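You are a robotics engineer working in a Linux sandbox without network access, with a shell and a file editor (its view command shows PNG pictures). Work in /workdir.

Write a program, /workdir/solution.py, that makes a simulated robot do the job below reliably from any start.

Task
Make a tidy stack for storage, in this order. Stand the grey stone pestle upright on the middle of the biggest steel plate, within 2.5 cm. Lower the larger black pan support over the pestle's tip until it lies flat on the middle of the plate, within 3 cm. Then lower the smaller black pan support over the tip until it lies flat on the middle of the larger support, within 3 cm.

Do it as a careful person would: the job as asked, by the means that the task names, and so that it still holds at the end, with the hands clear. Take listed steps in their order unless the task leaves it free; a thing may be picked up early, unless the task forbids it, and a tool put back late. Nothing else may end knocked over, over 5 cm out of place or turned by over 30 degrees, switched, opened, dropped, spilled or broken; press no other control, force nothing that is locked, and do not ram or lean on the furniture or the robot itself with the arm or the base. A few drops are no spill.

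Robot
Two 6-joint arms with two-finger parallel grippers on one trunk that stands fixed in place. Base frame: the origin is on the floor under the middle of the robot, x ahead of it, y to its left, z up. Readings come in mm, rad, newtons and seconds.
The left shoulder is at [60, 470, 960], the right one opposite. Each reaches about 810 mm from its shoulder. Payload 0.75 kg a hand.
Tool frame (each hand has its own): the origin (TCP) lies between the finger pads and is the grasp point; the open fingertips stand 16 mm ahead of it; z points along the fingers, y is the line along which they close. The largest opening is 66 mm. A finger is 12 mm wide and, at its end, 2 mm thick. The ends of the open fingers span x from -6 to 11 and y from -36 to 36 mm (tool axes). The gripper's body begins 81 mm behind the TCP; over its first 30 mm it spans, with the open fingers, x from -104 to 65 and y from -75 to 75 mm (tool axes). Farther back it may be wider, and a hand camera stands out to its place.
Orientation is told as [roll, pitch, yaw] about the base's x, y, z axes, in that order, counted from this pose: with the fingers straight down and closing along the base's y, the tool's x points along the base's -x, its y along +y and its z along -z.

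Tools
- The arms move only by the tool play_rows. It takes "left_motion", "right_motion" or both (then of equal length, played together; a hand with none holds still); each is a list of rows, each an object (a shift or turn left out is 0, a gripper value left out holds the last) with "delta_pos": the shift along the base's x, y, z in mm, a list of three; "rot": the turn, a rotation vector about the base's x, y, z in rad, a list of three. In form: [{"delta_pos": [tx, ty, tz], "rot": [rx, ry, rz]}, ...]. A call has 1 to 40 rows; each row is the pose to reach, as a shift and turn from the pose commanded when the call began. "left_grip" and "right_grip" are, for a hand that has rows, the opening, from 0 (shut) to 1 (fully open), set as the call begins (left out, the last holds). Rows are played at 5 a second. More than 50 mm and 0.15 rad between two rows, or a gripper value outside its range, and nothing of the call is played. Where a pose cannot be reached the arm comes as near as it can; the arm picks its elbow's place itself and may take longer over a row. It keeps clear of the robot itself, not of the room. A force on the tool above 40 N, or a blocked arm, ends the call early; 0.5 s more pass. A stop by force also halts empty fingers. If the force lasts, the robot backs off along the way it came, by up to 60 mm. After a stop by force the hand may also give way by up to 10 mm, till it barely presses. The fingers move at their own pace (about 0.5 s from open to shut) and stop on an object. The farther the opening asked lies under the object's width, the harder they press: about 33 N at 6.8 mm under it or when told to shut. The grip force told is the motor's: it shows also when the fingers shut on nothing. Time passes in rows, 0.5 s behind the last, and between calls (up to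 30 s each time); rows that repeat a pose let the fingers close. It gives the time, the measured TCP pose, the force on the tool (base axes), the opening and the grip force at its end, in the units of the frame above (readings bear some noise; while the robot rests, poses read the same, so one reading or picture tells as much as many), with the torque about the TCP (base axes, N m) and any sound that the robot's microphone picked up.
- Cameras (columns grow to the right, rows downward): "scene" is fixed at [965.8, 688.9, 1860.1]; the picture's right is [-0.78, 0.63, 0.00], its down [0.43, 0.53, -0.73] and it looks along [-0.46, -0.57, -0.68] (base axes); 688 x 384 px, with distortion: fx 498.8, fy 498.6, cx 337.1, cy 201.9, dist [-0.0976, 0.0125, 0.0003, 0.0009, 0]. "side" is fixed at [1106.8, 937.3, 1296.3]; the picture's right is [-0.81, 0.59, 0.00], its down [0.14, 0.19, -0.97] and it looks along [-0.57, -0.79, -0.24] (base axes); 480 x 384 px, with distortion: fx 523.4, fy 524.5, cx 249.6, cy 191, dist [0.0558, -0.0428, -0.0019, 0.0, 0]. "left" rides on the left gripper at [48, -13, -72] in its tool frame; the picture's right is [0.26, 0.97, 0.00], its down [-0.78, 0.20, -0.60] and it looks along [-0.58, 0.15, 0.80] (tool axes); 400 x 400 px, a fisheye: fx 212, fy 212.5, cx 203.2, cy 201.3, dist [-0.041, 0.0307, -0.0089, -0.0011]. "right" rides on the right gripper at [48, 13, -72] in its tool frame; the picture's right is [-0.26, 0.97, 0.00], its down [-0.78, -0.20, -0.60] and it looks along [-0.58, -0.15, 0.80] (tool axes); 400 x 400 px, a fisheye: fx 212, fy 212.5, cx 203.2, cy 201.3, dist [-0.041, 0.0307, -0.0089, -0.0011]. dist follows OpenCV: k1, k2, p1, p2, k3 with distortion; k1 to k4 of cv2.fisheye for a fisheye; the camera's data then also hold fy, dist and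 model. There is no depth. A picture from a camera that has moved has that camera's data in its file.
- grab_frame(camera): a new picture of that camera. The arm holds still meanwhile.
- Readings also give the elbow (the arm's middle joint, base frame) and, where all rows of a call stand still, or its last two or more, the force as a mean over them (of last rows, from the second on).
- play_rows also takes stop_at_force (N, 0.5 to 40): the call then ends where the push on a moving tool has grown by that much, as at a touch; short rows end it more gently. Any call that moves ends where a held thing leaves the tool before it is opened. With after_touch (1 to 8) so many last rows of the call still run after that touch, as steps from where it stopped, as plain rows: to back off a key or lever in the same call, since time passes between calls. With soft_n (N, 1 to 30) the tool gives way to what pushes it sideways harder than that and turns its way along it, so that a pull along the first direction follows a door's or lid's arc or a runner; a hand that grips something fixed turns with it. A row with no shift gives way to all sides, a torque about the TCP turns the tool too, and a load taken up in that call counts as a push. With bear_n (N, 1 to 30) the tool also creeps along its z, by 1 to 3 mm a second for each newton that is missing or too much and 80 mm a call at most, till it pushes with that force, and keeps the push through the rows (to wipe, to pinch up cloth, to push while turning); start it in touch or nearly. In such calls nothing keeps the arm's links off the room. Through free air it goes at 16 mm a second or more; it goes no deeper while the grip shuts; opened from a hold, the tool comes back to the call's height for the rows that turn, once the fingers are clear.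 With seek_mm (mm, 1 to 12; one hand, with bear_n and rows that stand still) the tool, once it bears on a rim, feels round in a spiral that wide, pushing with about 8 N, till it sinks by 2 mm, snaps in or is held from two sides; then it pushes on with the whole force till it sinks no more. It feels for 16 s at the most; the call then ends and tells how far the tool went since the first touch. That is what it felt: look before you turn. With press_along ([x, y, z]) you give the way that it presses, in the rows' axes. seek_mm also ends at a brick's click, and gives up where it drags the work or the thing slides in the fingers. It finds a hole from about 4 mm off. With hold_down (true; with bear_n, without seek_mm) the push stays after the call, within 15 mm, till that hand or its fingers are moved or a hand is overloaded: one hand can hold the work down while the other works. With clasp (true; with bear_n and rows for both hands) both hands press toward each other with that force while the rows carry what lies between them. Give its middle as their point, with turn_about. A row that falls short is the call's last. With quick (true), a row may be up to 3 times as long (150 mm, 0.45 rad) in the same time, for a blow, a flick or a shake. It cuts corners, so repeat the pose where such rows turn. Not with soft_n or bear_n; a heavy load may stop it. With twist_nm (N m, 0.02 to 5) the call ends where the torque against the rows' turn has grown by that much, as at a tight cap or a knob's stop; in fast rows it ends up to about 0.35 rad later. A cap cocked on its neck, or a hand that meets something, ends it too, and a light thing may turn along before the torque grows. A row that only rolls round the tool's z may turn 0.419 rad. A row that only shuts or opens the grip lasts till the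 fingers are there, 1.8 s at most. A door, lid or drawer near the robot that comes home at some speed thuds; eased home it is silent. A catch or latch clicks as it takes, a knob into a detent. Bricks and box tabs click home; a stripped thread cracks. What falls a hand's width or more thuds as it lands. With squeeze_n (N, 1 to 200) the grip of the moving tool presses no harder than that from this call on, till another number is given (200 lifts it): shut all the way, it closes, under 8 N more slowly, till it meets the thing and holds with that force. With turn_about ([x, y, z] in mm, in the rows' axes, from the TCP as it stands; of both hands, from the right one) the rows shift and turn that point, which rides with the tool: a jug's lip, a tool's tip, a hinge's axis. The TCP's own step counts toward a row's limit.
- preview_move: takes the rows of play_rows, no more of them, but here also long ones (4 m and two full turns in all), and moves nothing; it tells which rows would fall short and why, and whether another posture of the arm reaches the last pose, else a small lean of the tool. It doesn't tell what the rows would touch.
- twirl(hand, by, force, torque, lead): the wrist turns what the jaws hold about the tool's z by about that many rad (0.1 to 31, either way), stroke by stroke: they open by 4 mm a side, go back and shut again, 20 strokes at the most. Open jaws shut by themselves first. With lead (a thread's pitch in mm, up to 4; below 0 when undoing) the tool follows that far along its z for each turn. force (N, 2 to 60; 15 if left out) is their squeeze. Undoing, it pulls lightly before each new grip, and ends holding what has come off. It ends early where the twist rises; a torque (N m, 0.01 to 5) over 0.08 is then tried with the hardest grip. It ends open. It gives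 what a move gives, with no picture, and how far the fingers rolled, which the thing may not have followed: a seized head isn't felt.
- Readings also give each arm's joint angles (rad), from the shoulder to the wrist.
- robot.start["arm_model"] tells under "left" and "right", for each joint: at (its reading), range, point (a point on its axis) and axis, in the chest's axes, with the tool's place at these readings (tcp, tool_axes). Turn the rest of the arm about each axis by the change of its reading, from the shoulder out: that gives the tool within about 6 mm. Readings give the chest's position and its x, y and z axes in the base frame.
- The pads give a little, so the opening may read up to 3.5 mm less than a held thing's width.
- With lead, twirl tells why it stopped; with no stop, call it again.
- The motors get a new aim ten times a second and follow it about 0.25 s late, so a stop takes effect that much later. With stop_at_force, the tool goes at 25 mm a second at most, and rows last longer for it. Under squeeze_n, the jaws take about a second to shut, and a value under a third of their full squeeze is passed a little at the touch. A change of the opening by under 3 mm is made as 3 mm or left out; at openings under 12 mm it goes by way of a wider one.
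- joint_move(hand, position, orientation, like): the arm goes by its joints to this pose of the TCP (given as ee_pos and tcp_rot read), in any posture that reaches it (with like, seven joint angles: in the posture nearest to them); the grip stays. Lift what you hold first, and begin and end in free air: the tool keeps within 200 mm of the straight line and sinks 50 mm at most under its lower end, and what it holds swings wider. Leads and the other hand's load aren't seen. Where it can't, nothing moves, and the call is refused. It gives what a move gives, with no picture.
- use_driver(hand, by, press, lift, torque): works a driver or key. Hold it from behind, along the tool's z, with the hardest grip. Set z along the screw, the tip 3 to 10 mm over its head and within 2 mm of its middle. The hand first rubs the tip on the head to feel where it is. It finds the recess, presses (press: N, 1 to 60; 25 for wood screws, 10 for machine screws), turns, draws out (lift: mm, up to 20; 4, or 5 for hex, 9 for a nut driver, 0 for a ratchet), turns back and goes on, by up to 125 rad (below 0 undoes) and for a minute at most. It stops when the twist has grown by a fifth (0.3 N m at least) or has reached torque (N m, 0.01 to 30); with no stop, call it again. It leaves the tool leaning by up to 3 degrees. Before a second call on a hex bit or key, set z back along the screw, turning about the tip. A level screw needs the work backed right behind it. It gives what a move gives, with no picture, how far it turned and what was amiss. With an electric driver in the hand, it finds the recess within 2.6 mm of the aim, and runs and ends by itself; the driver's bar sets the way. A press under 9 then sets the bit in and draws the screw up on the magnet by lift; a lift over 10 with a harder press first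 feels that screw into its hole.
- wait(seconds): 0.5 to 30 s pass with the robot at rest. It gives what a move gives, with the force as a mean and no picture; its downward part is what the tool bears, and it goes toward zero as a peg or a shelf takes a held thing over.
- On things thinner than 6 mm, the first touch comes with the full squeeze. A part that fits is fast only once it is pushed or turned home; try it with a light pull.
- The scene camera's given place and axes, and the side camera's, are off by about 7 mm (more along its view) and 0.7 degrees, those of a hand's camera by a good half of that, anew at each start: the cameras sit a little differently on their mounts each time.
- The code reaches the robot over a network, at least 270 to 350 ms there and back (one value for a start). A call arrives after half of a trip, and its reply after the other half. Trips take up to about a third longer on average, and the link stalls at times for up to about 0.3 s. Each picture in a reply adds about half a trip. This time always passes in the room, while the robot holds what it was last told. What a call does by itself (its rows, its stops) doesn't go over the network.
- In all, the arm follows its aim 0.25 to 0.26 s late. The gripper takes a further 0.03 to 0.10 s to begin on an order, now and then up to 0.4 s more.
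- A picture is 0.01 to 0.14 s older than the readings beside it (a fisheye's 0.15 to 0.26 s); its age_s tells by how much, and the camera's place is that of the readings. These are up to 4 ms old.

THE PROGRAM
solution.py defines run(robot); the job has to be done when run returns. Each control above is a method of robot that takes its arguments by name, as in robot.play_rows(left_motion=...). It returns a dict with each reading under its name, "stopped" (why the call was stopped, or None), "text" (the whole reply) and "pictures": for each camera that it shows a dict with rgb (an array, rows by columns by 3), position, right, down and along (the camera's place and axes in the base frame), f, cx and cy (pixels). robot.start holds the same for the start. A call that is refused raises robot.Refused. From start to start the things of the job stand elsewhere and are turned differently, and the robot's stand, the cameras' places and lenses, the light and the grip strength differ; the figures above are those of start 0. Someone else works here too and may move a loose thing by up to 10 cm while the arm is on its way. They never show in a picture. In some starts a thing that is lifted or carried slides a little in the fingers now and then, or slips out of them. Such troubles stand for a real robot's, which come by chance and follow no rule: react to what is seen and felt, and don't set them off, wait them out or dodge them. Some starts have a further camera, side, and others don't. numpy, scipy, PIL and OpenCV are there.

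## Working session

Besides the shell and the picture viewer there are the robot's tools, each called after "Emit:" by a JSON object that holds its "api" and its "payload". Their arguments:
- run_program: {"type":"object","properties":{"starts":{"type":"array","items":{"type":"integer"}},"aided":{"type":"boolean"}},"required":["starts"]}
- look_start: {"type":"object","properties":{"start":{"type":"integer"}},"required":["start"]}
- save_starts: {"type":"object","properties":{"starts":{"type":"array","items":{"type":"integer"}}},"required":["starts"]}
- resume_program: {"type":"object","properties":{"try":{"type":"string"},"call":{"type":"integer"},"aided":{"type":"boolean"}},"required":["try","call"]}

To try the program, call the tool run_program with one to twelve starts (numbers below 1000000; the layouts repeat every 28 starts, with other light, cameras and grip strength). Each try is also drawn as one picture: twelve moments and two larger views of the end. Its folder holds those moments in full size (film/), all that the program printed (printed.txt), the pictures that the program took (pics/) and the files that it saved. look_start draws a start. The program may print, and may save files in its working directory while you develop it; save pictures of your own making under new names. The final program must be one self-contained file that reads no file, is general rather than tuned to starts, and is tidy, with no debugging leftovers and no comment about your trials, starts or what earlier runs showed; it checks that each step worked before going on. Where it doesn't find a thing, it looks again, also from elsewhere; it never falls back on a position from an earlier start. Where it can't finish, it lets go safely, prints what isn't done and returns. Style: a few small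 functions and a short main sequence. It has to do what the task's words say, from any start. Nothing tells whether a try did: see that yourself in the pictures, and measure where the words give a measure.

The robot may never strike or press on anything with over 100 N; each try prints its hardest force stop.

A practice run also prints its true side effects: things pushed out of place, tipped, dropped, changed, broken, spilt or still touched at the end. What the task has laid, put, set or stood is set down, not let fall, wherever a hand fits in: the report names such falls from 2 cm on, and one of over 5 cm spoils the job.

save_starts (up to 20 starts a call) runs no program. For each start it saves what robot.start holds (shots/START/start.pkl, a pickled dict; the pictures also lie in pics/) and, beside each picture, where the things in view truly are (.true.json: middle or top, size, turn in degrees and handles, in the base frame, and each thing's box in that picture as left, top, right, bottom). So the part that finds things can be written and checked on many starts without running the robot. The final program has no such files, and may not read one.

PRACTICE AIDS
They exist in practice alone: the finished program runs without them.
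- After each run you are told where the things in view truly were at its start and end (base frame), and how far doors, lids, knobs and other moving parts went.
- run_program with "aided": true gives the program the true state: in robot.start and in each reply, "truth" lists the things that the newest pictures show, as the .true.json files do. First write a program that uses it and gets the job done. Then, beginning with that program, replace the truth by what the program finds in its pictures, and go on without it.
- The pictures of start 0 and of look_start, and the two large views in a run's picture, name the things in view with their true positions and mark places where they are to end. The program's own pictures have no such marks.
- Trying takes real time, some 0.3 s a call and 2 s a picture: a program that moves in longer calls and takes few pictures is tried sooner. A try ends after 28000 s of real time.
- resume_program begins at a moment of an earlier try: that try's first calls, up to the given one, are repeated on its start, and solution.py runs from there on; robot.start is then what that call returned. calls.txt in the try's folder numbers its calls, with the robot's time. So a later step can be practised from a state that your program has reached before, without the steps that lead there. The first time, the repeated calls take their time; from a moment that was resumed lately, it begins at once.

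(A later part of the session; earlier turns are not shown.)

Emit:
{"api": "run_program", "payload": {"starts": [0], "aided": true}}

```text
start 0: the program ran to its end; ended at 260 s after 123 calls; force stops 0; side effects: none; picture: runs/014_start0/film.png
truly, at the start (base frame, mm): stone pestle middle [392.0, 122.0, 936.0], turned -16.0 degrees; steel dinner plate middle [570.0, 10.0, 872.0], turned 90.0 degrees; middle pan support middle [425.0, -334.0, 878.0], turned -90.0 degrees; near pan support middle [461.0, 263.0, 878.0], turned 3.0 degrees; fourth top prep drawer middle [440.0, 165.0, 717.0], slid to 0.0 (shut 0.0, open 290.0); sweet lime half middle [635.0, 205.0, 878.0], turned -90.0 degrees
truly, at the end (base frame, mm): stone pestle middle [567.0, 9.0, 940.0], turned -35.0 degrees; steel dinner plate middle [570.0, 10.0, 872.0], turned 90.0 degrees; middle pan support middle [564.0, 12.0, 882.0], turned -35.0 degrees; near pan support middle [569.0, 12.0, 914.0], turned -65.0 degrees; mustard seed tumbler middle [600.0, -390.0, 895.0], turned -90.0 degrees; sweet lime half middle [635.0, 205.0, 878.0], turned -90.0 degrees; sweet lime half middle [645.0, 270.0, 878.0], turned -90.0 degrees; fifth top prep drawer middle [440.0, -305.0, 717.0], slid to 0.0 (shut 0.0, open 290.0); fruit plate middle [660.0, 235.0, 869.0], turned -90.0 degrees; spice box lid middle [700.0, -230.0, 932.0], turned -90.0 degrees
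truly, parts that move: fourth top prep drawer slides from 0 (shut) to 290 (open) mm: 0 at the start, 0 to 0 on the way, 0 at the end; fifth top prep drawer slides from 0 (shut) to 290 (open) mm: 0 at the start, 0 to 0 on the way, 0 at the end; coconut scraper crank turns from 0 (shut) to 360 (open) degrees: 0 at the start, 0 to 0 on the way, 0 at the end; fifth middle prep drawer slides from 0 (shut) to 290 (open) mm: 0 at the start, 0 to 0 on the way, 0 at the end; fourth middle prep drawer slides from 0 (shut) to 290 (open) mm: 0 at the start, 0 to 0 on the way, 0 at the end
67.0 err [-0.2 -0.5  0.6]
      fit pestle r=0.42 at [568.1  10.  862.4] tilt [ 0. -0.] yaw -20 moved [0.5 0.  0.1 0.  0.  0. ]  | true[567.0, 9.0, 940.0] tilt 0 yaw -35.0 err [ 1.1  1.  -1.6]
[115] t=244.6 left n=8 d=[  0.   -2.5 -49.1] r=[ 3.8  8.8 -0.2] -> [522.8, 41.2, 929.5] F=[-11.0, 12.6, 2.5] w=9.4 gf=32.3 q=[ 52. -86.  29. 104.]    
[116] t=245.9 left n=2 d=[ 4.3 -0.4 -1.1] r=[-0.7  0.7 -0.6] -> [527.2, 40.5, 929.6] F=[-13.8, 11.8, 4.7] w=9.4 gf=33.5 q=[ 51. -84.  27. 103.]    
[117] t=247.7 left n=3 d=[0. 0. 0.] r=[0. 0. 0.] -> [529.1, 39.9, 930.2] F=[-3.5, 1.8, 3.6] w=66.1 gf=0.0 q=[ 51. -86.  27. 104.] {'squeeze_n': 200, 'left_grip': 1}   
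[118] t=250.6 left n=10 d=[-57.8  22.3  47.5] r=[0. 0. 0.] -> [474.0, 61.7, 962.0] F=[11.2, -12.4, -5.0] w=66.1 gf=0.1 q=[ 54. -83.  30. 103.]    
[119] t=253.0 left n=8 d=[  0.    0.  136.9] r=[0. 0. 0.] -> [476.3, 59.0, 1093.4] F=[0.3, 2.0, -8.1] w=66.1 gf=0.0 q=[ 54. -51.  40.  65.]    
[120] t=257.1 left n=16 d=[-150.9  222.2   25.5] r=[ 25.2  44.1 -17.8] -> [325.8, 279.9, 1137.4] F=[4.7, -5.8, -1.7] w=66.1 gf=0.0 q=[35.  1. 93. -1.]    
   [122] locate n=771 [ 7.2  5.7 -5.2  0.6 -0.5  2.6] cam z=333
   [123] locate n=593 [-0.2 -0.1  0.1  0.  -0.  -0. ] cam z=326
      fit plate r=0.40 at [568.6  10.3 855.2] tilt [-0.  0.] yaw -0 moved [ 0.3  0.   0.1 -0.  -0.   0. ]  | true[570.0, 10.0, 872.0] tilt 0 yaw 90.0 err [-1.4  0.3 -4.8]
      fit pestle r=0.47 at [567.5   9.  862.6] tilt [ 0. -0.] yaw -20 moved [-0.6 -0.9  0.2 -0.   0.  -0. ]  | true[567.0, 9.0, 940.0] tilt 0 yaw -35.0 err [ 0.5  0.  -1.4]
      fit larger support r=0.44 at [564.   10.7 864.1] tilt [0. 0.] yaw 100 moved [ 0.6 -0.4 -0.2 -0.   0.   0.3]  | true[564.0, 12.0, 882.0] tilt 0 yaw -35.0 err [-0.  -1.3  0.6]
      fit smaller support r=0.33 at [568.4  10.8 895.5] tilt [-0. -0.] yaw -20 moved [ 0.3  0.8 -3.   0.  -0.   0.3]  | true[569.0, 12.0, 914.0] tilt 0 yaw -65.0 err [-0.6 -1.2  0. ]
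      fit pestle r=0.47 at [567.1   9.  862.5] tilt [0.3 0.1] yaw -20 moved [-0.4 -0.1 -0.1 -0.1  0.3  0.1]  | true[567.0, 9.0, 940.0] tilt 0 yaw -35.0 err [ 0.5  0.1 -1.5]
      fit larger support r=0.44 at [564.1  10.7 864. ] tilt [-0.2  0.1] yaw 100 moved [ 0.1 -0.1 -0.  -0.1 -0.2 -0. ]  | true[564.0, 12.0, 882.0] tilt 0 yaw -35.0 err [-0.  -1.3  0.5]
      fit smaller support r=0.35 at [568.5  10.8 894.8] tilt [ 0.4 -1. ] yaw -20 moved [ 0.1  0.1 -0.7  1.   0.4  0.1]  | true[569.0, 12.0, 914.0] tilt 0 yaw -65.0 err [-0.4 -1.5 -0.7]
cpu 76.426700546
```

```bash
cd /workdir && ls runs && cut -c1-260 runs/014_start0/printed.txt
```

```text
003_start0
004_start0
005_start0
006_start0
007_start0
008_start0
009_start0
010_start0
011_start0
012_start0
013_start0
014_start0
      fit fingers r=0.46 at [ 263.8  106.5 1083.3] tilt [-0.4  0.6] yaw 180 moved [-4.7 -3.6  3.6  0.   0.  -0. ] 
      fit fingers r=0.41 at [ 262.4 -111.4 1081.5] tilt [-0.3 -0.5] yaw -180 moved [-4.   3.   1.3  0.  -0.   0. ] 
[1] t=3.7 left n=13 d=[ 51.5 159.9  40.3] r=[ -4.2  -9.8 -39.9] -> [322.7, 269.2, 1118.9] F=[10.4, -9.6, 8.3] w=66.1 gf=0.0 q=[36.  1. 91. -4.]    
[2] t=7.1 right n=13 d=[  53.6 -155.6   39.8] r=[ 4.1 -9.7 39.9] -> [323.3, -267.7, 1118.8] F=[10.0, 9.4, 9.8] w=66.1 gf=0.1 q=[37.  1. 91. -3.]    
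   [5] locate n=415 [ 1.5  6.8 -2.7  2.  -1.6 -1. ] cam z=318
   [5] locate n=464 [-12.8  15.7   1.8   1.9  -0.9  -4.5] cam z=325
   [7] locate n=698 [-0.2  0.4 -0.1 -0.  -0.   0. ] cam z=316
   [8] locate n=481 [-0.4 -0.5 -0.2  0.  -0.  -0. ] cam z=320
      search plate r=0.49 at [569.4   9.9 856.7] tilt [-0.  0.] yaw -0   | true[570.0, 10.0, 872.0] tilt 0 yaw 90.0 err [-0.6 -0.1 -3.3]
      search pestle r=0.36 at [393.3 121.9 860.2] tilt [ 0. -0.] yaw -0   | true[392.0, 122.0, 936.0] tilt 0 yaw -16.0 err [ 1.3 -0.1  0.2]
      search larger support r=0.45 at [ 426.6 -332.6  859.1] tilt [ 0. -0.] yaw 45   | true[425.0, -334.0, 878.0] tilt 0 yaw -90.0 err [ 1.6  1.4 -0.4]
      search smaller support r=0.48 at [460.2 261.3 858.9] tilt [-0. -0.] yaw 48   | true[461.0, 263.0, 878.0] tilt 0 yaw 3.0 err [-0.8 -1.7 -0.6]
      fit pestle r=0.36 at [392.3 121.  859.5] tilt [0.4 0.4] yaw -0 moved [-1.  -0.9 -0.7 -0.4  0.4 -0.1]  | true[392.0, 122.0, 936.0] tilt 0 yaw -16.0 err [ 0.9 -0.5 -0.6]
      fit larger support r=0.45 at [ 426.6 -332.7  858.7] tilt [-0.1 -0.3] yaw 45 moved [ 0.1 -0.1 -0.4  0.3 -0.1 -0. ]  | true[425.0, -334.0, 878.0] tilt 0 yaw -90.0 err [ 1.6  1.2 -0.8]
      fit smaller support r=0.48 at [460.3 261.4 858.6] tilt [-0.2 -0.5] yaw 48 moved [ 0.1  0.1 -0.3  0.5 -0.2  0.1]  | true[461.0, 263.0, 878.0] tilt 0 yaw 3.0 err [-0.8 -1.8 -0.9]
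[9] t=34.5 left n=18 d=[ -28.9 -145.   -14.6] r=[-18.8 -45.5  36.6] -> [289.5, 127.4, 1106.8] F=[-0.2, 14.3, -6.3] w=66.1 gf=0.0 q=[ 80. -60.  73.  93.]    
   [10] locate n=265 [-4.2 -6.3  6.4 -1.6 -1.  -1.5] cam z=245
      fit pestle r=0.33 at [393.  121.  859.3] tilt [ 0. -0.] yaw -0 moved [-0.3 -0.9 -0.9  0.   0.  -0. ]  | true[392.0, 122.0, 936.0] tilt 0 yaw -16.0 err [ 1.  -1.  -0.7]
[11] t=39.0 left n=10 d=[  54.3    4.1 -101.1] r=[0.4 4.1 3.7] -> [342.8, 130.2, 1010.4] F=[-1.5, -0.3, 5.3] w=66.1 gf=0.2 q=[ 71. -62.  61. 103.]    
   [12] locate n=154 [ 0.8  0.7  0.4  0.3  0.5 -0.5] cam z=154
      fit pestle r=0.48 at [394.3 121.2 858.6] tilt [ 0. -0.] yaw -0 moved [ 1.3  0.2 -0.7  0.   0.  -0. ]  | true[392.0, 122.0, 936.0] tilt 0 yaw -16.0 err [ 2.3 -0.8 -1.4]
[13] t=42.9 left n=8 d=[ 47.5   1.3 -35.1] r=[0.3 0.1 0.1] -> [389.3, 134.8, 970.4] F=[-6.7, 9.4, 1.3] w=66.1 gf=0.0 q=[ 64. -66.  54. 105.]    
[14] t=44.1 left n=2 d=[ 1.  -3.3  4.9] r=[-0.5 -0.3 -0.1] -> [390.8, 131.3, 973.6] F=[-7.2, 9.9, -0.8] w=66.1 gf=0.0 q=[ 64. -66.  53. 105.]    
   [15] locate n=65 [-1.2 -0.5  0.4 -0.   0.  -0.3] cam z=118
      fit pestle r=0.45 at [391.5 120.7 860.3] tilt [-0. -0.] yaw -0 moved [-2.8 -0.5  1.7  0.  -0.   0. ]  | true[392.0, 122.0, 936.0] tilt 0 yaw -16.0 err [-0.5 -1.3  0.3]
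[16] t=47.2 left n=3 d=[0. 0. 0.] r=[0. 0. 0.] -> [391.5, 130.6, 974.0] F=[-6.1, 11.4, 0.1] w=27.6 gf=32.8 q=[ 64. -66.  53. 105.] {'squeeze_n': 200, 'left_grip': 0}   
[17] t=49.6 left n=8 d=[ 0.  0. 65.] r=[0. 0. 0.] -> [393.1, 128.1, 1017.7] F=[0.3, -1.1, -14.0] w=27.6 gf=32.7 q=[ 63. -59.  59.  92.]    
[18] t=51.3 left n=4 d=[-1.6  2.5 21.3] r=[-2.2 -1.3 -0.2] -> [391.6, 130.9, 1040.5] F=[2.1, -3.0, -10.4] w=27.6 gf=32.9 q=[ 63. -58.  59.  92.]    
   [20] locate n=170 [ 1.  -0.5  0.7  0.2 -0.1  0.5] cam z=186
   [21] locate n=486 [-1.3 -2.6  2.   0.5 -0.2  0.4] cam z=322
      fit pestle r=0.36 at [392.1 120.5 929. ] tilt [ 1.2 -0.2] yaw 0 moved [-0.8  0.1  0.9  0.3  1.1 -0.3]  | true[393.0, 121.0, 1005.0] tilt 0 yaw -15.0 err [ 0.7 -0.8 -0.1]
      fit plate r=0.46 at [570.2   9.6 857. ] tilt [-0.  0.] yaw -0 moved [ 0.8 -0.3  0.3  0.  -0.   0. ]  | true[570.0, 10.0, 872.0] tilt 0 yaw 90.0 err [ 0.2 -0.4 -3. ]
[22] t=59.5 left n=17 d=[ 175.8 -109.3   -5. ] r=[ -0.4  -1.1 -20.1] -> [565.2, 19.5, 1042.3] F=[-19.5, 21.6, -10.5] w=27.6 gf=33.0 q=[ 48. -34.  41.  47.]    
   [24] locate n=61 [-2.9  2.3 -2.8  0.6  0.3  0.6] cam z=184
   [25] locate n=492 [-0.2  0.1  0.5  0.   0.   0. ] cam z=322
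      fit pestle r=0.44 at [564.5   9.1 922.9] tilt [-0.7  0.3] yaw -20 moved [ 1.8 -0.1 -4.5  0.4 -2.  -0.3]  | true[564.0, 10.0, 1003.0] tilt 1 yaw -35.0 err [-0.4 -0.5 -4.1]
      fit plate r=0.42 at [568.8  10.4 856.3] tilt [-0.  0.] yaw -0 moved [-1.4  0.8 -0.7  0.   0.   0. ]  | true[570.0, 10.0, 872.0] tilt 0 yaw 90.0 err [-1.2  0.4 -3.7]
[26] t=64.4 left n=2 d=[5.7 0.6 1.2] r=[0.3 0.7 0.1] -> [571.2, 19.9, 1042.6] F=[-19.6, 22.7, -11.1] w=27.6 gf=33.1 q=[ 47. -32.  42.  45.]    
   [28] locate n=75 [0.1 0.3 0.  0.  0.1 0.1] cam z=185
   [29] locate n=488 [ 0.1  0.1  0.3 -0.   0.   0. ] cam z=323
      fit pestle r=0.44 at [569.1  11.1 923.1] tilt [-0.  -0.2] yaw -20 moved [-0.6  0.5  0.1  0.2  0.2 -0.2]  | true[570.0, 11.0, 1003.0] tilt 1 yaw -35.0 err [-1.  -0.2 -3.9]
      fit plate r=0.42 at [569.4  11.  855.7] tilt [-0.  0.] yaw -0 moved [ 0.7  0.6 -0.6  0.   0.  -0. ]  | true[570.0, 10.0, 872.0] tilt 0 yaw 90.0 err [-0.6  1.  -4.3]
[30] t=70.3 left n=7 d=[  0.4   0.4 -44.1] r=[-0.2  0.   0.2] -> [572.7, 22.2, 1006.3] F=[3.2, -4.7, 3.3] w=27.6 gf=32.7 q=[ 47. -37.  36.  52.]    
[31] t=71.7 left n=3 d=[-1.1 -1.9 -7.8] r=[ 0.2  0.3 -0.1] -> [574.0, 22.2, 998.6] F=[3.1, -3.8, 2.4] w=27.6 gf=33.1 q=[ 47. -38.  36.  53.]    
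[32] t=73.0 left n=2 d=[-2.4 -1.9 -0.1] r=[ 0.2  0.1 -0.5] -> [571.8, 21.3, 994.8] F=[4.3, -4.9, 2.1] w=27.6 gf=33.0 q=[ 47. -38.  35.  53.]    
   [34] locate n=27 [-0.6 -1.  -1.6 -0.  -0.  -0.2] cam z=136
   [35] locate n=498 [-0.3 -0.2  0.1  0.  -0.   0. ] cam z=323
      fit pestle r=0.44 at [568.7  10.5 873.2] tilt [-0.   0.3] yaw -20 moved [-0.2 -0.1 -0.5 -0.2 -0.  -0.1]  | true[569.0, 11.0, 954.0] tilt 1 yaw -35.0 err [-0.3 -0.1 -4.8]
      fit plate r=0.40 at [568.9  10.1 856. ] tilt [-0.  0.] yaw -0 moved [-0.5 -0.9  0.3 -0.  -0.   0. ]  | true[570.0, 10.0, 872.0] tilt 0 yaw 90.0 err [-1.1  0.1 -4. ]
[36] t=78.1 left n=3 d=[  0.3  -1.  -11.2] r=[0.3 0.  0.3] -> [570.5, 18.7, 986.7] F=[-1.5, 3.5, 1.0] w=27.6 gf=32.7 q=[ 48. -40.  35.  54.]    
[37] t=79.3 left n=2 d=[ 1.6  1.6 -3.1] r=[-0.   0.2  0.2] -> [570.1, 19.2, 984.2] F=[3.3, -4.0, 2.8] w=27.6 gf=33.4 q=[ 48. -40.  35.  55.]    
[38] t=81.0 left n=3 d=[0. 0. 0.] r=[0. 0. 0.] -> [570.3, 19.3, 984.1] F=[-9.9, 11.6, -1.3] w=66.1 gf=0.1 q=[ 48. -40.  35.  55.] {'squeeze_n': 200, 'left_grip': 1}   
[39] t=83.8 left n=10 d=[-54.4  20.1  54.2] r=[0. 0. 0.] -> [521.6, 38.1, 1023.0] F=[15.6, -16.6, -0.1] w=66.1 gf=0.1 q=[ 50. -42.  37.  58.]    
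[40] t=85.7 left n=5 d=[ 0.   0.  77.9] r=[0. 0. 0.] -> [522.4, 37.0, 1097.9] F=[2.1, -2.4, -5.6] w=66.1 gf=0.0 q=[ 50. -32.  49.  45.]    
[41] t=89.7 left n=16 d=[-198.8  241.8   23. ] r=[ 22.2  38.9 -19.4] -> [323.6, 277.3, 1144.0] F=[9.0, -8.0, 4.5] w=66.1 gf=0.1 q=[34.  3. 94. -2.]    
   [43] locate n=724 [ 6.5  4.4 -3.1  0.6  0.3  1.6] cam z=340
   [44] locate n=481 [-0.2 -0.3 -0.5 -0.2 -0.1  0. ] cam z=322
      fit plate r=0.47 at [569.2  10.1 855.8] tilt [-0.  0.] yaw -0 moved [ 0.3 -0.  -0.2 -0.  -0.   0. ]  | true[570.0, 10.0, 872.0] tilt 0 yaw 90.0 err [-0.8  0.1 -4.2]
      fit pestle r=0.45 at [566.3   7.7 863.7] tilt [ 0. -0.] yaw -20 moved [-2.6 -2.4 -0.3  0.   0.   0. ]  | true[567.0, 9.0, 940.0] tilt 0 yaw -35.0 err [-0.7 -1.3 -0.3]
      fit larger support r=0.45 at [ 426.7 -332.5  859. ] tilt [0. 0.] yaw 45 moved [ 0.2  0.  -0.1 -0.   0.   0.2]  | true[425.0, -334.0, 878.0] tilt 0 yaw -90.0 err [ 1.7  1.5 -0.5]
      fit smaller support r=0.49 at [460.2 261.  858.7] tilt [ 0. -0.] yaw 48 moved [ 0.  -0.3 -0.2 -0.   0.   0.1]  | true[461.0, 263.0, 878.0] tilt 0 yaw 3.0 err [-0.8 -2.  -0.8]
      fit pestle r=0.46 at [566.    7.  863.4] tilt [0.2 0.7] yaw -20 moved [-0.3 -0.6 -0.3 -0.7  0.2  0. ]  | true[567.0, 9.0, 940.0] tilt 0 yaw -35.0 err [-0.7 -1.  -0.6]
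      fit larger support r=0.45 at [ 426.9 -332.6  858.8] tilt [-0.4 -0.3] yaw 45 moved [ 0.1 -0.  -0.2  0.3 -0.4  0. ]  | true[425.0, -334.0, 878.0] tilt 0 yaw -90.0 err [ 1.8  1.3 -0.7]
      fit smaller support r=0.49 at [460.2 261.1 858.5] tilt [-0.1 -0.9] yaw 48 moved [ 0.   0.1 -0.1  0.9 -0.1  0.1]  | true[461.0, 263.0, 878.0] tilt 0 yaw 3.0 err [-0.8 -2.2 -1. ]
[45] t=103.1 right n=27 d=[ 38.5  -4.8 -38.6] r=[ -5.8 -54.3 -77.2] -> [356.8, -276.9, 1084.5] F=[-6.2, -12.3, -4.5] w=66.1 gf=0.1 q=[ 61. -57.  97. 106.]    
   [46] locate n=286 [-1.4 -1.2 -8.4  0.6 -0.   2.4] cam z=217
      fit larger support r=0.46 at [ 427.  -332.5  858.6] tilt [0. 0.] yaw 45 moved [ 0.2  0.1 -0.4 -0.   0.  -0. ]  | true[425.0, -334.0, 878.0] tilt 0 yaw -90.0 err [ 2.   1.5 -0.9]
[47] t=107.2 right n=10 d=[  13.3   -6.  -127.6] r=[-1.7 -2.5 -1.3] -> [369.8, -281.7, 960.7] F=[0.7, 2.6, 6.2] w=66.1 gf=0.1 q=[ 59. -59.  85. 128.]    
   [48] locate n=110 [-3.9 -2.3  0.6  0.5  0.3 -0. ] cam z=89
      fit larger support r=0.56 at [ 427.5 -333.9  858.9] tilt [0. 0.] yaw 45 moved [ 0.6 -1.4  0.3  0.   0.   0.1]  | true[425.0, -334.0, 878.0] tilt 0 yaw -90.0 err [ 2.5  0.1 -0.6]
[49] t=110.8 right n=8 d=[ 20.3 -15.9 -60.1] r=[-1.   0.1  0.7] -> [389.7, -296.7, 900.6] F=[0.1, 2.4, 5.3] w=66.1 gf=0.2 q=[ 56. -64.  78. 136.]    
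   [50] locate n=0 [0. 0. 0. 0. 0. 0.] cam z=28
      fit larger support r=0.40 at [ 427.5 -332.5  860.4] tilt [ 0. -0.] yaw 45 moved [-0.1  1.4  1.5  0.   0.   0. ]  | true[425.0, -334.0, 878.0] tilt 0 yaw -90.0 err [2.5 1.5 0.9]
[51] t=116.3 right n=7 d=[0. 0. 0.] r=[0. 0. 0.] -> [389.6, -297.2, 899.5] F=[0.0, 5.2, 4.8] w=9.8 gf=19.6 q=[ 56. -64.  78. 135.] {'squeeze_n': 18, 'right_grip': 0}   
[52] t=119.5 right n=12 d=[  0.   0. 115.] r=[0. 0. 0.] -> [390.5, -297.0, 996.6] F=[0.3, -0.2, -13.7] w=9.8 gf=20.0 q=[ 56. -61.  86. 117.]    
[53] t=121.0 right n=3 d=[0. 0. 0.] r=[0. 0. 0.] -> [390.4, -296.9, 997.0] F=[0.6, -0.7, -13.0] w=9.8 gf=33.2 q=[ 56. -61.  86. 117.] {'squeeze_n': 200, 'right_grip': 0}   
[54] t=124.0 right n=11 d=[ -0.3   0.2 135.4] r=[-7.  -7.2  0.5] -> [393.7, -293.0, 1131.1] F=[0.7, -2.3, -11.7] w=9.8 gf=33.1 q=[ 57. -71.  99. 100.]    
   [56] locate n=712 [-1.7  2.   1.3 -0.1 -0.   0.1] cam z=341
   [57] locate n=156 [ 4.   0.6 -0.4 -0.6 -0.5  0.8] cam z=243
      fit larger support r=0.33 at [ 427.7 -324.4 1081.8] tilt [12.9 -7.8] yaw 47 moved [-1.6 -1.6  0.6  1.1  1.3  1. ]  | true[430.0, -328.0, 1103.0] tilt 16 yaw -90.0 err [ 1.9  1.  -3.4]
      fit pestle r=0.37 at [566.1   8.6 864.1] tilt [0. 0.] yaw -20 moved [-0.3  0.9  0.4 -0.  -0.  -0. ]  | true[567.0, 9.0, 940.0] tilt 0 yaw -35.0 err [-0.9 -0.4  0.1]
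[58] t=133.5 right n=24 d=[113.  288.4   0.5] r=[ 3.7 -0.4 52.9] -> [503.2, -7.0, 1132.1] F=[-14.0, -20.9, -10.0] w=9.8 gf=33.0 q=[ 60. -65.  55.  73.]    
   [60] locate n=721 [-0.2  0.4  0.4 -0.1 -0.   0. ] cam z=341
   [61] locate n=77 [-8.2  1.6 11.6  1.   2.2  0.3] cam z=256
      fit larger support r=0.38 at [ 544.1    8.6 1088.7] tilt [14.9 -0.7] yaw 100 moved [-0.4  0.1 -1.2  0.4 -1.6 -0.4]  | true[550.0, 9.0, 1108.0] tilt 16 yaw -36.0 err [-1.1 -0.6 -1.5]
      fit pestle r=0.36 at [566.6   9.4 864.2] tilt [ 0. -0.] yaw -20 moved [ 0.5  0.8  0.2  0.  -0.   0. ]  | true[567.0, 9.0, 940.0] tilt 0 yaw -35.0 err [-0.4  0.4  0.2]
[62] t=140.1 right n=10 d=[ 12.4   1.5 -64. ] r=[-3.  -1.   0.2] -> [516.4, -6.0, 1073.5] F=[-0.3, 2.9, 2.6] w=9.8 gf=32.8 q=[ 59. -74.  50.  83.]    
[63] t=141.3 right n=2 d=[-0.8  0.5 -5.4] r=[-0.9  0.5 -0.2] -> [516.8, -6.2, 1067.4] F=[-2.7, -6.3, -1.5] w=9.8 gf=33.0 q=[ 59. -74.  51.  82.]    
   [65] locate n=683 [-0.3  0.2  0.2 -0.  -0.1  0. ] cam z=341
   [66] locate n=80 [-1.8 -0.9 -1.4 -0.1  0.6  0.1] cam z=188
      fit larger support r=0.44 at [ 556.8    7.3 1022.3] tilt [15.8  3.4] yaw 100 moved [ 0.3  1.   0.6 -0.6  1.5 -0.4]  | true[563.0, 8.0, 1040.0] tilt 16 yaw -37.0 err [-1.1  0.4  0. ]
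      fit pestle r=0.36 at [566.2   9.2 864.5] tilt [-0. -0.] yaw -20 moved [-0.4 -0.2  0.3 -0.  -0.   0. ]  | true[567.0, 9.0, 940.0] tilt 0 yaw -35.0 err [-0.8  0.2  0.5]
[67] t=147.8 right n=9 d=[ -0.7  -0.4 -57.1] r=[ 0.8 -0.3  0.2] -> [515.4, -8.3, 1012.7] F=[0.1, 4.2, 1.9] w=9.8 gf=33.1 q=[ 59. -82.  49.  94.]    
   [69] locate n=676 [-0.2  0.2  0.2 -0.  -0.  -0. ] cam z=342
   [70] locate n=51 [-0.1  0.1 -2.3 -0.2  0.3 -0.2] cam z=131
      fit larger support r=0.40 at [554.9   4.6 964.7] tilt [15.9  2.8] yaw 100 moved [-0.3 -0.5  0.2  0.1 -0.3  0.3]  | true[561.0, 6.0, 983.0] tilt 16 yaw -37.0 err [-1.  -0.5 -0.5]
      fit pestle r=0.41 at [566.    9.3 864.5] tilt [-0. -0.] yaw -20 moved [-0.2  0.1 -0.   0.   0.   0. ]  | true[567.0, 9.0, 940.0] tilt 0 yaw -35.0 err [-1.   0.3  0.5]
[71] t=154.2 right n=8 d=[  0.9   2.7 -46.1] r=[ 0.4 -0.6  0.2] -> [516.8, -7.3, 966.6] F=[1.1, 2.8, 2.0] w=9.8 gf=33.3 q=[ 59. -89.  48. 105.]    
   [73] locate n=719 [-0.1  0.1  0.1 -0.  -0.   0. ] cam z=342
   [74] locate n=0 [0. 0. 0. 0. 0. 0.] cam z=84
      fit larger support r=0.43 at [556.9   6.3 919.4] tilt [15.3  2.2] yaw 100 moved [ 0.2  0.3  0.2 -0.1 -0.  -0.2]  | true[562.0, 7.0, 936.0] tilt 16 yaw -37.0 err [-0.1 -0.   1.2]
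      fit pestle r=0.42 at [565.8   9.7 864.5] tilt [-0. -0.] yaw -20 moved [-0.2  0.4 -0.   0.  -0.   0. ]  | true[567.0, 9.0, 940.0] tilt 0 yaw -35.0 err [-1.2  0.7  0.5]
[75] t=160.7 right n=10 d=[ -0.5   1.7 -65.5] r=[-1.9 10.1  0.7] -> [512.1, -5.0, 901.7] F=[-12.9, -17.3, 1.9] w=9.8 gf=32.9 q=[ 58. -79.  44.  98.]    
[76] t=161.9 right n=2 d=[ 4.2 -0.6 -0.6] r=[ 0.2  0.2 -1. ] -> [514.9, -3.7, 900.1] F=[-12.4, -18.3, 0.4] w=9.8 gf=32.7 q=[ 58. -78.  44.  98.]    
[77] t=164.0 right n=3 d=[0. 0. 0.] r=[0. 0. 0.] -> [517.0, -4.5, 901.5] F=[-7.6, -12.6, 3.8] w=66.1 gf=0.1 q=[ 58. -78.  44.  98.] {'squeeze_n': 200, 'right_grip': 1}   
[78] t=166.8 right n=10 d=[-60.9 -11.1  47.7] r=[0. 0. 0.] -> [459.6, -16.0, 933.8] F=[10.9, 17.5, -5.6] w=66.1 gf=0.1 q=[ 63. -76.  49.  99.]    
[79] t=169.5 right n=9 d=[  0.    0.  169.3] r=[0. 0. 0.] -> [461.7, -9.6, 1095.8] F=[0.1, -2.0, -8.3] w=66.1 gf=0.1 q=[ 63. -58.  60.  68.]    
[80] t=173.7 right n=17 d=[-134.1 -266.9   27.3] r=[-20.5  47.2  27.7] -> [328.7, -277.9, 1150.1] F=[7.0, 7.3, 3.0] w=66.1 gf=0.1 q=[36. -0. 94. -5.]    
[81] t=175.2 right n=3 d=[ -1.1   1.4 -27. ] r=[-3.8  0.6 -1.4] -> [326.1, -279.4, 1127.3] F=[5.9, 2.8, 7.9] w=66.1 gf=0.1 q=[37. -3. 92. -3.]    
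   [83] locate n=715 [-0.5  0.2  0.4 -0.  -0.1 -0. ] cam z=342
   [84] locate n=596 [ 3.8  6.9 -0.1 -1.4 -2.7 -3.7] cam z=327
      fit plate r=0.43 at [568.4  10.2 855.1] tilt [-0.  0.] yaw -0 moved [-0.9  0.2 -0.7 -0.   0.  -0. ]  | true[570.0, 10.0, 872.0] tilt 0 yaw 90.0 err [-1.6  0.2 -4.9]
      fit pestle r=0.47 at [567.2   8.8 863.9] tilt [ 0. -0.] yaw -20 moved [ 1.4 -1.  -0.5 -0.   0.   0. ]  | true[567.0, 9.0, 940.0] tilt 0 yaw -35.0 err [ 0.2 -0.2 -0.1]
      fit larger support r=0.49 at [563.4  11.1 864.3] tilt [ 0. -0.] yaw 100 moved [-2.5  1.4 -2.7  0.   0.  -0.2]  | true[564.0, 12.0, 882.0] tilt 0 yaw -35.0 err [-0.6 -0.9  0.8]
      fit smaller support r=0.49 at [460.3 261.2 858.4] tilt [-0. -0.] yaw 48 moved [ 0.1  0.3 -0.3  0.  -0.  -0.1]  | true[461.0, 263.0, 878.0] tilt 0 yaw 3.0 err [-0.7 -1.8 -1.1]
      fit pestle r=0.47 at [567.4   9.  863.5] tilt [-0.3 -0.3] yaw -20 moved [ 0.2  0.2 -0.4  0.3 -0.3  0. ]  | true[567.0, 9.0, 940.0] tilt 0 yaw -35.0 err [-0.  -0.4 -0.5]
      fit larger support r=0.51 at [563.4  10.9 863.5] tilt [ 0.1 -0.4] yaw 100 moved [ 0.  -0.2 -0.8  0.4  0.1 -0. ]  | true[564.0, 12.0, 882.0] tilt 0 yaw -35.0 err [-0.6 -1.2 -0. ]
      fit smaller support r=0.49 at [460.3 261.4 858.4] tilt [ 0.3 -0.6] yaw 48 moved [-0.   0.1 -0.   0.6  0.3  0.1]  | true[461.0, 263.0, 878.0] tilt 0 yaw 3.0 err [-0.6 -1.8 -1.1]
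[85] t=188.5 left n=27 d=[ 77.8 -80.8 -60.9] r=[  5.4 -55.9  77.8] -> [395.7, 199.9, 1086.2] F=[-8.3, 16.5, -5.1] w=66.1 gf=0.1 q=[ 62. -60. 101. 106.]    
   [86] locate n=334 [-0.6 -7.6  5.4 -0.6 -0.7 -1.6] cam z=219
      fit smaller support r=0.34 at [460.7 263.7 858.1] tilt [ 0. -0.] yaw 48 moved [ 0.4  2.4 -0.3  0.   0.   0.1]  | true[461.0, 263.0, 878.0] tilt 0 yaw 3.0 err [-0.3  0.7 -1.4]
[87] t=193.0 left n=11 d=[  14.    17.6 -140.8] r=[-1.8  3.2  3.9] -> [409.6, 217.5, 950.0] F=[0.3, -2.9, 4.9] w=66.1 gf=0.2 q=[ 58. -55.  88. 124.]    
   [88] locate n=185 [ 0.9  1.   0.5 -0.2  0.4 -0.8] cam z=88
      fit smaller support r=0.45 at [461.4 264.2 858.7] tilt [ 0. -0.] yaw 48 moved [ 0.7  0.5  0.6 -0.   0.  -0.2]  | true[461.0, 263.0, 878.0] tilt 0 yaw 3.0 err [ 0.4  1.2 -0.8]
[89] t=196.5 left n=8 d=[ 13.6  16.7 -60.8] r=[0.7 0.4 0.3] -> [422.7, 233.5, 889.5] F=[0.6, -4.4, 5.2] w=66.1 gf=0.0 q=[ 56. -57.  82. 130.]    
   [90] locate n=0 [0. 0. 0. 0. 0. 0.] cam z=27
      fit smaller support r=0.37 at [459.9 262.8 859.8] tilt [ 0. -0.] yaw 48 moved [-1.4 -1.4  1.1  0.  -0.   0.3]  | true[461.0, 263.0, 878.0] tilt 0 yaw 3.0 err [-1.1 -0.2  0.3]
[91] t=201.8 left n=7 d=[0. 0. 0.] r=[0. 0. 0.] -> [423.2, 234.9, 887.7] F=[-5.1, 3.2, 5.5] w=9.8 gf=20.6 q=[ 55. -57.  82. 130.] {'squeeze_n': 18, 'left_grip': 0}   
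[92] t=205.0 left n=12 d=[  0.   0. 115.] r=[0. 0. 0.] -> [423.2, 235.0, 979.6] F=[1.1, 2.0, -12.5] w=9.8 gf=16.2 q=[ 55. -56.  91. 115.]    
[93] t=206.5 left n=3 d=[0. 0. 0.] r=[0. 0. 0.] -> [423.1, 234.8, 980.7] F=[0.3, 2.4, -10.9] w=9.4 gf=32.8 q=[ 55. -56.  91. 115.] {'squeeze_n': 200, 'left_grip': 0}   
[94] t=209.7 left n=12 d=[ -0.3  -0.2 140.5] r=[ 7.2 -6.5 -0.6] -> [427.7, 228.1, 1120.0] F=[-0.1, 2.6, -11.8] w=9.4 gf=33.3 q=[ 57. -67. 105.  97.]    
   [96] locate n=171 [-1.4 -2.4  0.5  0.3 -0.3  1. ] cam z=244
   [97] locate n=598 [-0.7  0.2 -1.4 -0.1 -0.3  0.2] cam z=325
      fit smaller support r=0.29 at [ 452.4  250.2 1083.8] tilt [12.1  9. ] yaw 48 moved [-2.2 -1.1  1.7 -0.8  0.5 -1.1]  | true[457.0, 255.0, 1105.0] tilt 16 yaw 2.0 err [-0.7 -1.9 -3.4]
      fit pestle r=0.46 at [565.7   7.7 863.5] tilt [ 0. -0.] yaw -20 moved [-1.4 -1.1 -0.5  0.  -0.  -0. ]  | true[567.0, 9.0, 940.0] tilt 0 yaw -35.0 err [-1.3 -1.3 -0.5]
[98] t=218.5 left n=20 d=[  90.8 -195.9    0.1] r=[ -3.3  -0.8 -67.5] -> [514.1, 37.4, 1127.9] F=[-14.4, 16.4, -9.1] w=9.4 gf=32.9 q=[ 53. -56.  39.  65.]    
[99] t=219.7 left n=2 d=[ 4.4 -5.2 -7.8] r=[-1.7 -2.3 -0.4] -> [518.8, 31.4, 1127.6] F=[1.2, -3.3, 4.0] w=9.4 gf=33.0 q=[ 53. -62.  36.  73.]    
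   [101] locate n=72 [-6.5 -0.6 -2.9  0.2  0.7 -0.3] cam z=248
   [102] locate n=588 [-0.  -0.1  0.1  0.  -0.   0. ] cam z=326
      fit smaller support r=0.43 at [ 548.6    6.  1083.2] tilt [18.5 -6.2] yaw -19 moved [ 1.2 -2.8 -1.2  0.8 -0.3  1.4]  | true[556.0, 5.0, 1101.0] tilt 20 yaw -67.0 err [-1.4 -1.  -0.4]
      fit pestle r=0.41 at [567.4   9.5 863.3] tilt [-0. -0.] yaw -20 moved [ 1.7  1.8 -0.2  0.  -0.  -0. ]  | true[567.0, 9.0, 940.0] tilt 0 yaw -35.0 err [ 0.4  0.5 -0.7]
[103] t=226.0 left n=9 d=[  6.7   8.3 -58.6] r=[ 0.5 -0.1 -1. ] -> [525.9, 39.3, 1066.8] F=[-2.8, 3.8, -0.7] w=9.4 gf=32.8 q=[ 52. -77.  30.  89.]    
   [105] locate n=70 [-1.3 -0.2 -0.3  0.   0.1 -0.5] cam z=187
   [106] locate n=589 [ 0.   0.2  0.1 -0.   0.  -0. ] cam z=326
      fit smaller support r=0.44 at [ 554.2   11.9 1021.9] tilt [18.7 -7.5] yaw -21 moved [ 0.5 -0.5  0.2  0.1  0.2 -0.3]  | true[562.0, 11.0, 1039.0] tilt 20 yaw -68.0 err [-1.8 -1.5  0.2]
      fit pestle r=0.42 at [567.    8.7 862.8] tilt [-0. -0.] yaw -20 moved [-0.3 -0.9 -0.5  0.   0.   0. ]  | true[567.0, 9.0, 940.0] tilt 0 yaw -35.0 err [ 0.  -0.3 -1.2]
[107] t=232.4 left n=9 d=[  0.1   0.8 -57.3] r=[-0.2 -0.3  0.9] -> [525.8, 41.5, 1011.6] F=[1.9, -2.7, 3.1] w=9.4 gf=33.6 q=[ 52. -95.  30. 110.]    
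   [109] locate n=30 [ 1.3  1.4  1.4 -0.2  0.6 -0.6] cam z=132
   [110] locate n=587 [-0.  0.  0. -0. -0. -0.] cam z=326
      fit smaller support r=0.36 at [554.4  14.  966.4] tilt [17.9 -6.9] yaw -21 moved [-1.  -0.1 -1.   0.2 -0.9  0. ]  | true[561.0, 13.0, 984.0] tilt 20 yaw -68.0 err [-0.8 -1.2 -0.1]
      fit pestle r=0.42 at [567.6   9.9 862.3] tilt [-0. -0.] yaw -20 moved [ 0.5  1.2 -0.5  0.   0.  -0. ]  | true[567.0, 9.0, 940.0] tilt 0 yaw -35.0 err [ 0.6  0.9 -1.7]
[111] t=238.4 left n=6 d=[  0.6  -0.2 -33.5] r=[ 0.1 -0.1  0.7] -> [527.1, 43.3, 977.5] F=[3.8, -1.0, 3.4] w=9.4 gf=33.3 q=[  52. -101.   31.  118.]    
   [113] locate n=0 [0. 0. 0. 0. 0. 0.] cam z=99
   [114] locate n=587 [-0.2 -0.2  0.   0.  -0.   0. ] cam z=326
      fit smaller support r=0.28 at [555.9  16.5 932.2] tilt [18.1 -6.3] yaw -20 moved [ 0.2 -0.1  0.  -0.7 -0.1  0.1]  | true[562.0, 15.0, 949.0] tilt 20 yaw -67.0 err [-0.2 -0.5  0.6]
      fit pestle r=0.42 at [568.1  10.  862.4] tilt [ 0. -0.] yaw -20 moved [0.5 0.  0.1 0.  0.  0. ]  | true[567.0, 9.0, 940.0] tilt 0 yaw -35.0 err [ 1.1  1.  -1.6]
[115] t=244.6 left n=8 d=[  0.   -2.5 -49.1] r=[ 3.8  8.8 -0.2] -> [522.8, 41.2, 929.5] F=[-11.0, 12.6, 2.5] w=9.4 gf=32.3 q=[ 52. -86.  29. 104.]    
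[116] t=245.9 left n=2 d=[ 4.3 -0.4 -1.1] r=[-0.7  0.7 -0.6] -> [527.2, 40.5, 929.6] F=[-13.8, 11.8, 4.7] w=9.4 gf=33.5 q=[ 51. -84.  27. 103.]    
[117] t=247.7 left n=3 d=[0. 0. 0.] r=[0. 0. 0.] -> [529.1, 39.9, 930.2] F=[-3.5, 1.8, 3.6] w=66.1 gf=0.0 q=[ 51. -86.  27. 104.] {'squeeze_n': 200, 'left_grip': 1}   
[118] t=250.6 left n=10 d=[-57.8  22.3  47.5] r=[0. 0. 0.] -> [474.0, 61.7, 962.0] F=[11.2, -12.4, -5.0] w=66.1 gf=0.1 q=[ 54. -83.  30. 103.]    
[119] t=253.0 left n=8 d=[  0.    0.  136.9] r=[0. 0. 0.] -> [476.3, 59.0, 1093.4] F=[0.3, 2.0, -8.1] w=66.1 gf=0.0 q=[ 54. -51.  40.  65.]    
[120] t=257.1 left n=16 d=[-150.9  222.2   25.5] r=[ 25.2  44.1 -17.8] -> [325.8, 279.9, 1137.4] F=[4.7, -5.8, -1.7] w=66.1 gf=0.0 q=[35.  1. 93. -1.]    
   [122] locate n=771 [ 7.2  5.7 -5.2  0.6 -0.5  2.6] cam z=333
   [123] locate n=593 [-0.2 -0.1  0.1  0.  -0.  -0. ] cam z=326
      fit plate r=0.40 at [568.6  10.3 855.2] tilt [-0.  0.] yaw -0 moved [ 0.3  0.   0.1 -0.  -0.   0. ]  | true[570.0, 10.0, 872.0] tilt 0 yaw 90.0 err [-1.4  0.3 -4.8]
      fit pestle r=0.47 at [567.5   9.  862.6] tilt [ 0. -0.] yaw -20 moved [-0.6 -0.9  0.2 -0.   0.  -0. ]  | true[567.0, 9.0, 940.0] tilt 0 yaw -35.0 err [ 0.5  0.  -1.4]
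      fit larger support r=0.44 at [564.   10.7 864.1] tilt [0. 0.] yaw 100 moved [ 0.6 -0.4 -0.2 -0.   0.   0.3]  | true[564.0, 12.0, 882.0] tilt 0 yaw -35.0 err [-0.  -1.3  0.6]
      fit smaller support r=0.33 at [568.4  10.8 895.5] tilt [-0. -0.] yaw -20 moved [ 0.3  0.8 -3.   0.  -0.   0.3]  | true[569.0, 12.0, 914.0] tilt 0 yaw -65.0 err [-0.6 -1.2  0. ]
      fit pestle r=0.47 at [567.1   9.  862.5] tilt [0.3 0.1] yaw -20 moved [-0.4 -0.1 -0.1 -0.1  0.3  0.1]  | true[567.0, 9.0, 940.0] tilt 0 yaw -35.0 err [ 0.5  0.1 -1.5]
      fit larger support r=0.44 at [564.1  10.7 864. ] tilt [-0.2  0.1] yaw 100 moved [ 0.1 -0.1 -0.  -0.1 -0.2 -0. ]  | true[564.0, 12.0, 882.0] tilt 0 yaw -35.0 err [-0.  -1.3  0.5]
      fit smaller support r=0.35 at [568.5  10.8 894.8] tilt [ 0.4 -1. ] yaw -20 moved [ 0.1  0.1 -0.7  1.   0.4  0.1]  | true[569.0, 12.0, 914.0] tilt 0 yaw -65.0 err [-0.4 -1.5 -0.7]
cpu 76.426700546
```

View /workdir/runs/014_start0/film.png

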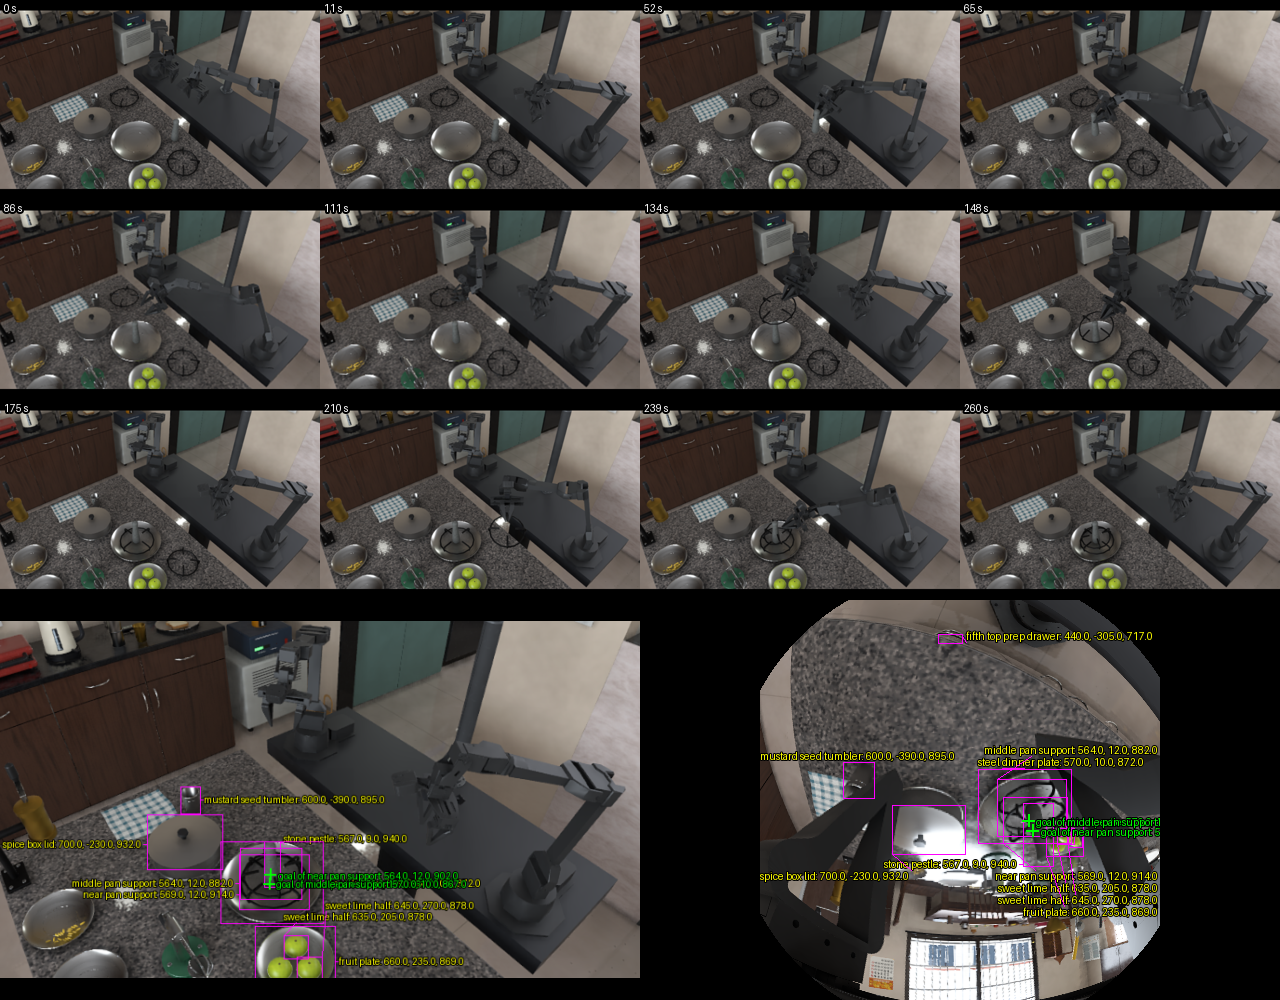

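```bash
ls -la --time-style=full-iso /workdir/runs/014_start0 | head -20
```

```text
total 52024
drwxr-xr-x  4 agent agent     4096 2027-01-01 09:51:49.107373327 +0000 .
drwxr-xr-x 14 agent agent     4096 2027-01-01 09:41:02.975349712 +0000 ..
-rw-r--r--  1 agent agent     2615 1970-01-01 00:00:00.000000000 +0000 calls.txt
drwxr-xr-x  2 agent agent     4096 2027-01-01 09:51:49.059373326 +0000 film
-rw-r--r--  1 agent agent  1429127 1970-01-01 00:00:00.000000000 +0000 film.png
-rw-r--r--  1 agent agent 51760018 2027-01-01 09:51:24.911372443 +0000 log.pkl
drwxr-xr-x  2 agent agent     4096 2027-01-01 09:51:20.216305818 +0000 pics
-rw-r--r--  1 agent agent    23285 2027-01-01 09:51:24.883372442 +0000 printed.txt
-rw-r--r--  1 agent agent    31901 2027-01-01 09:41:02.980166018 +0000 solution.py
```

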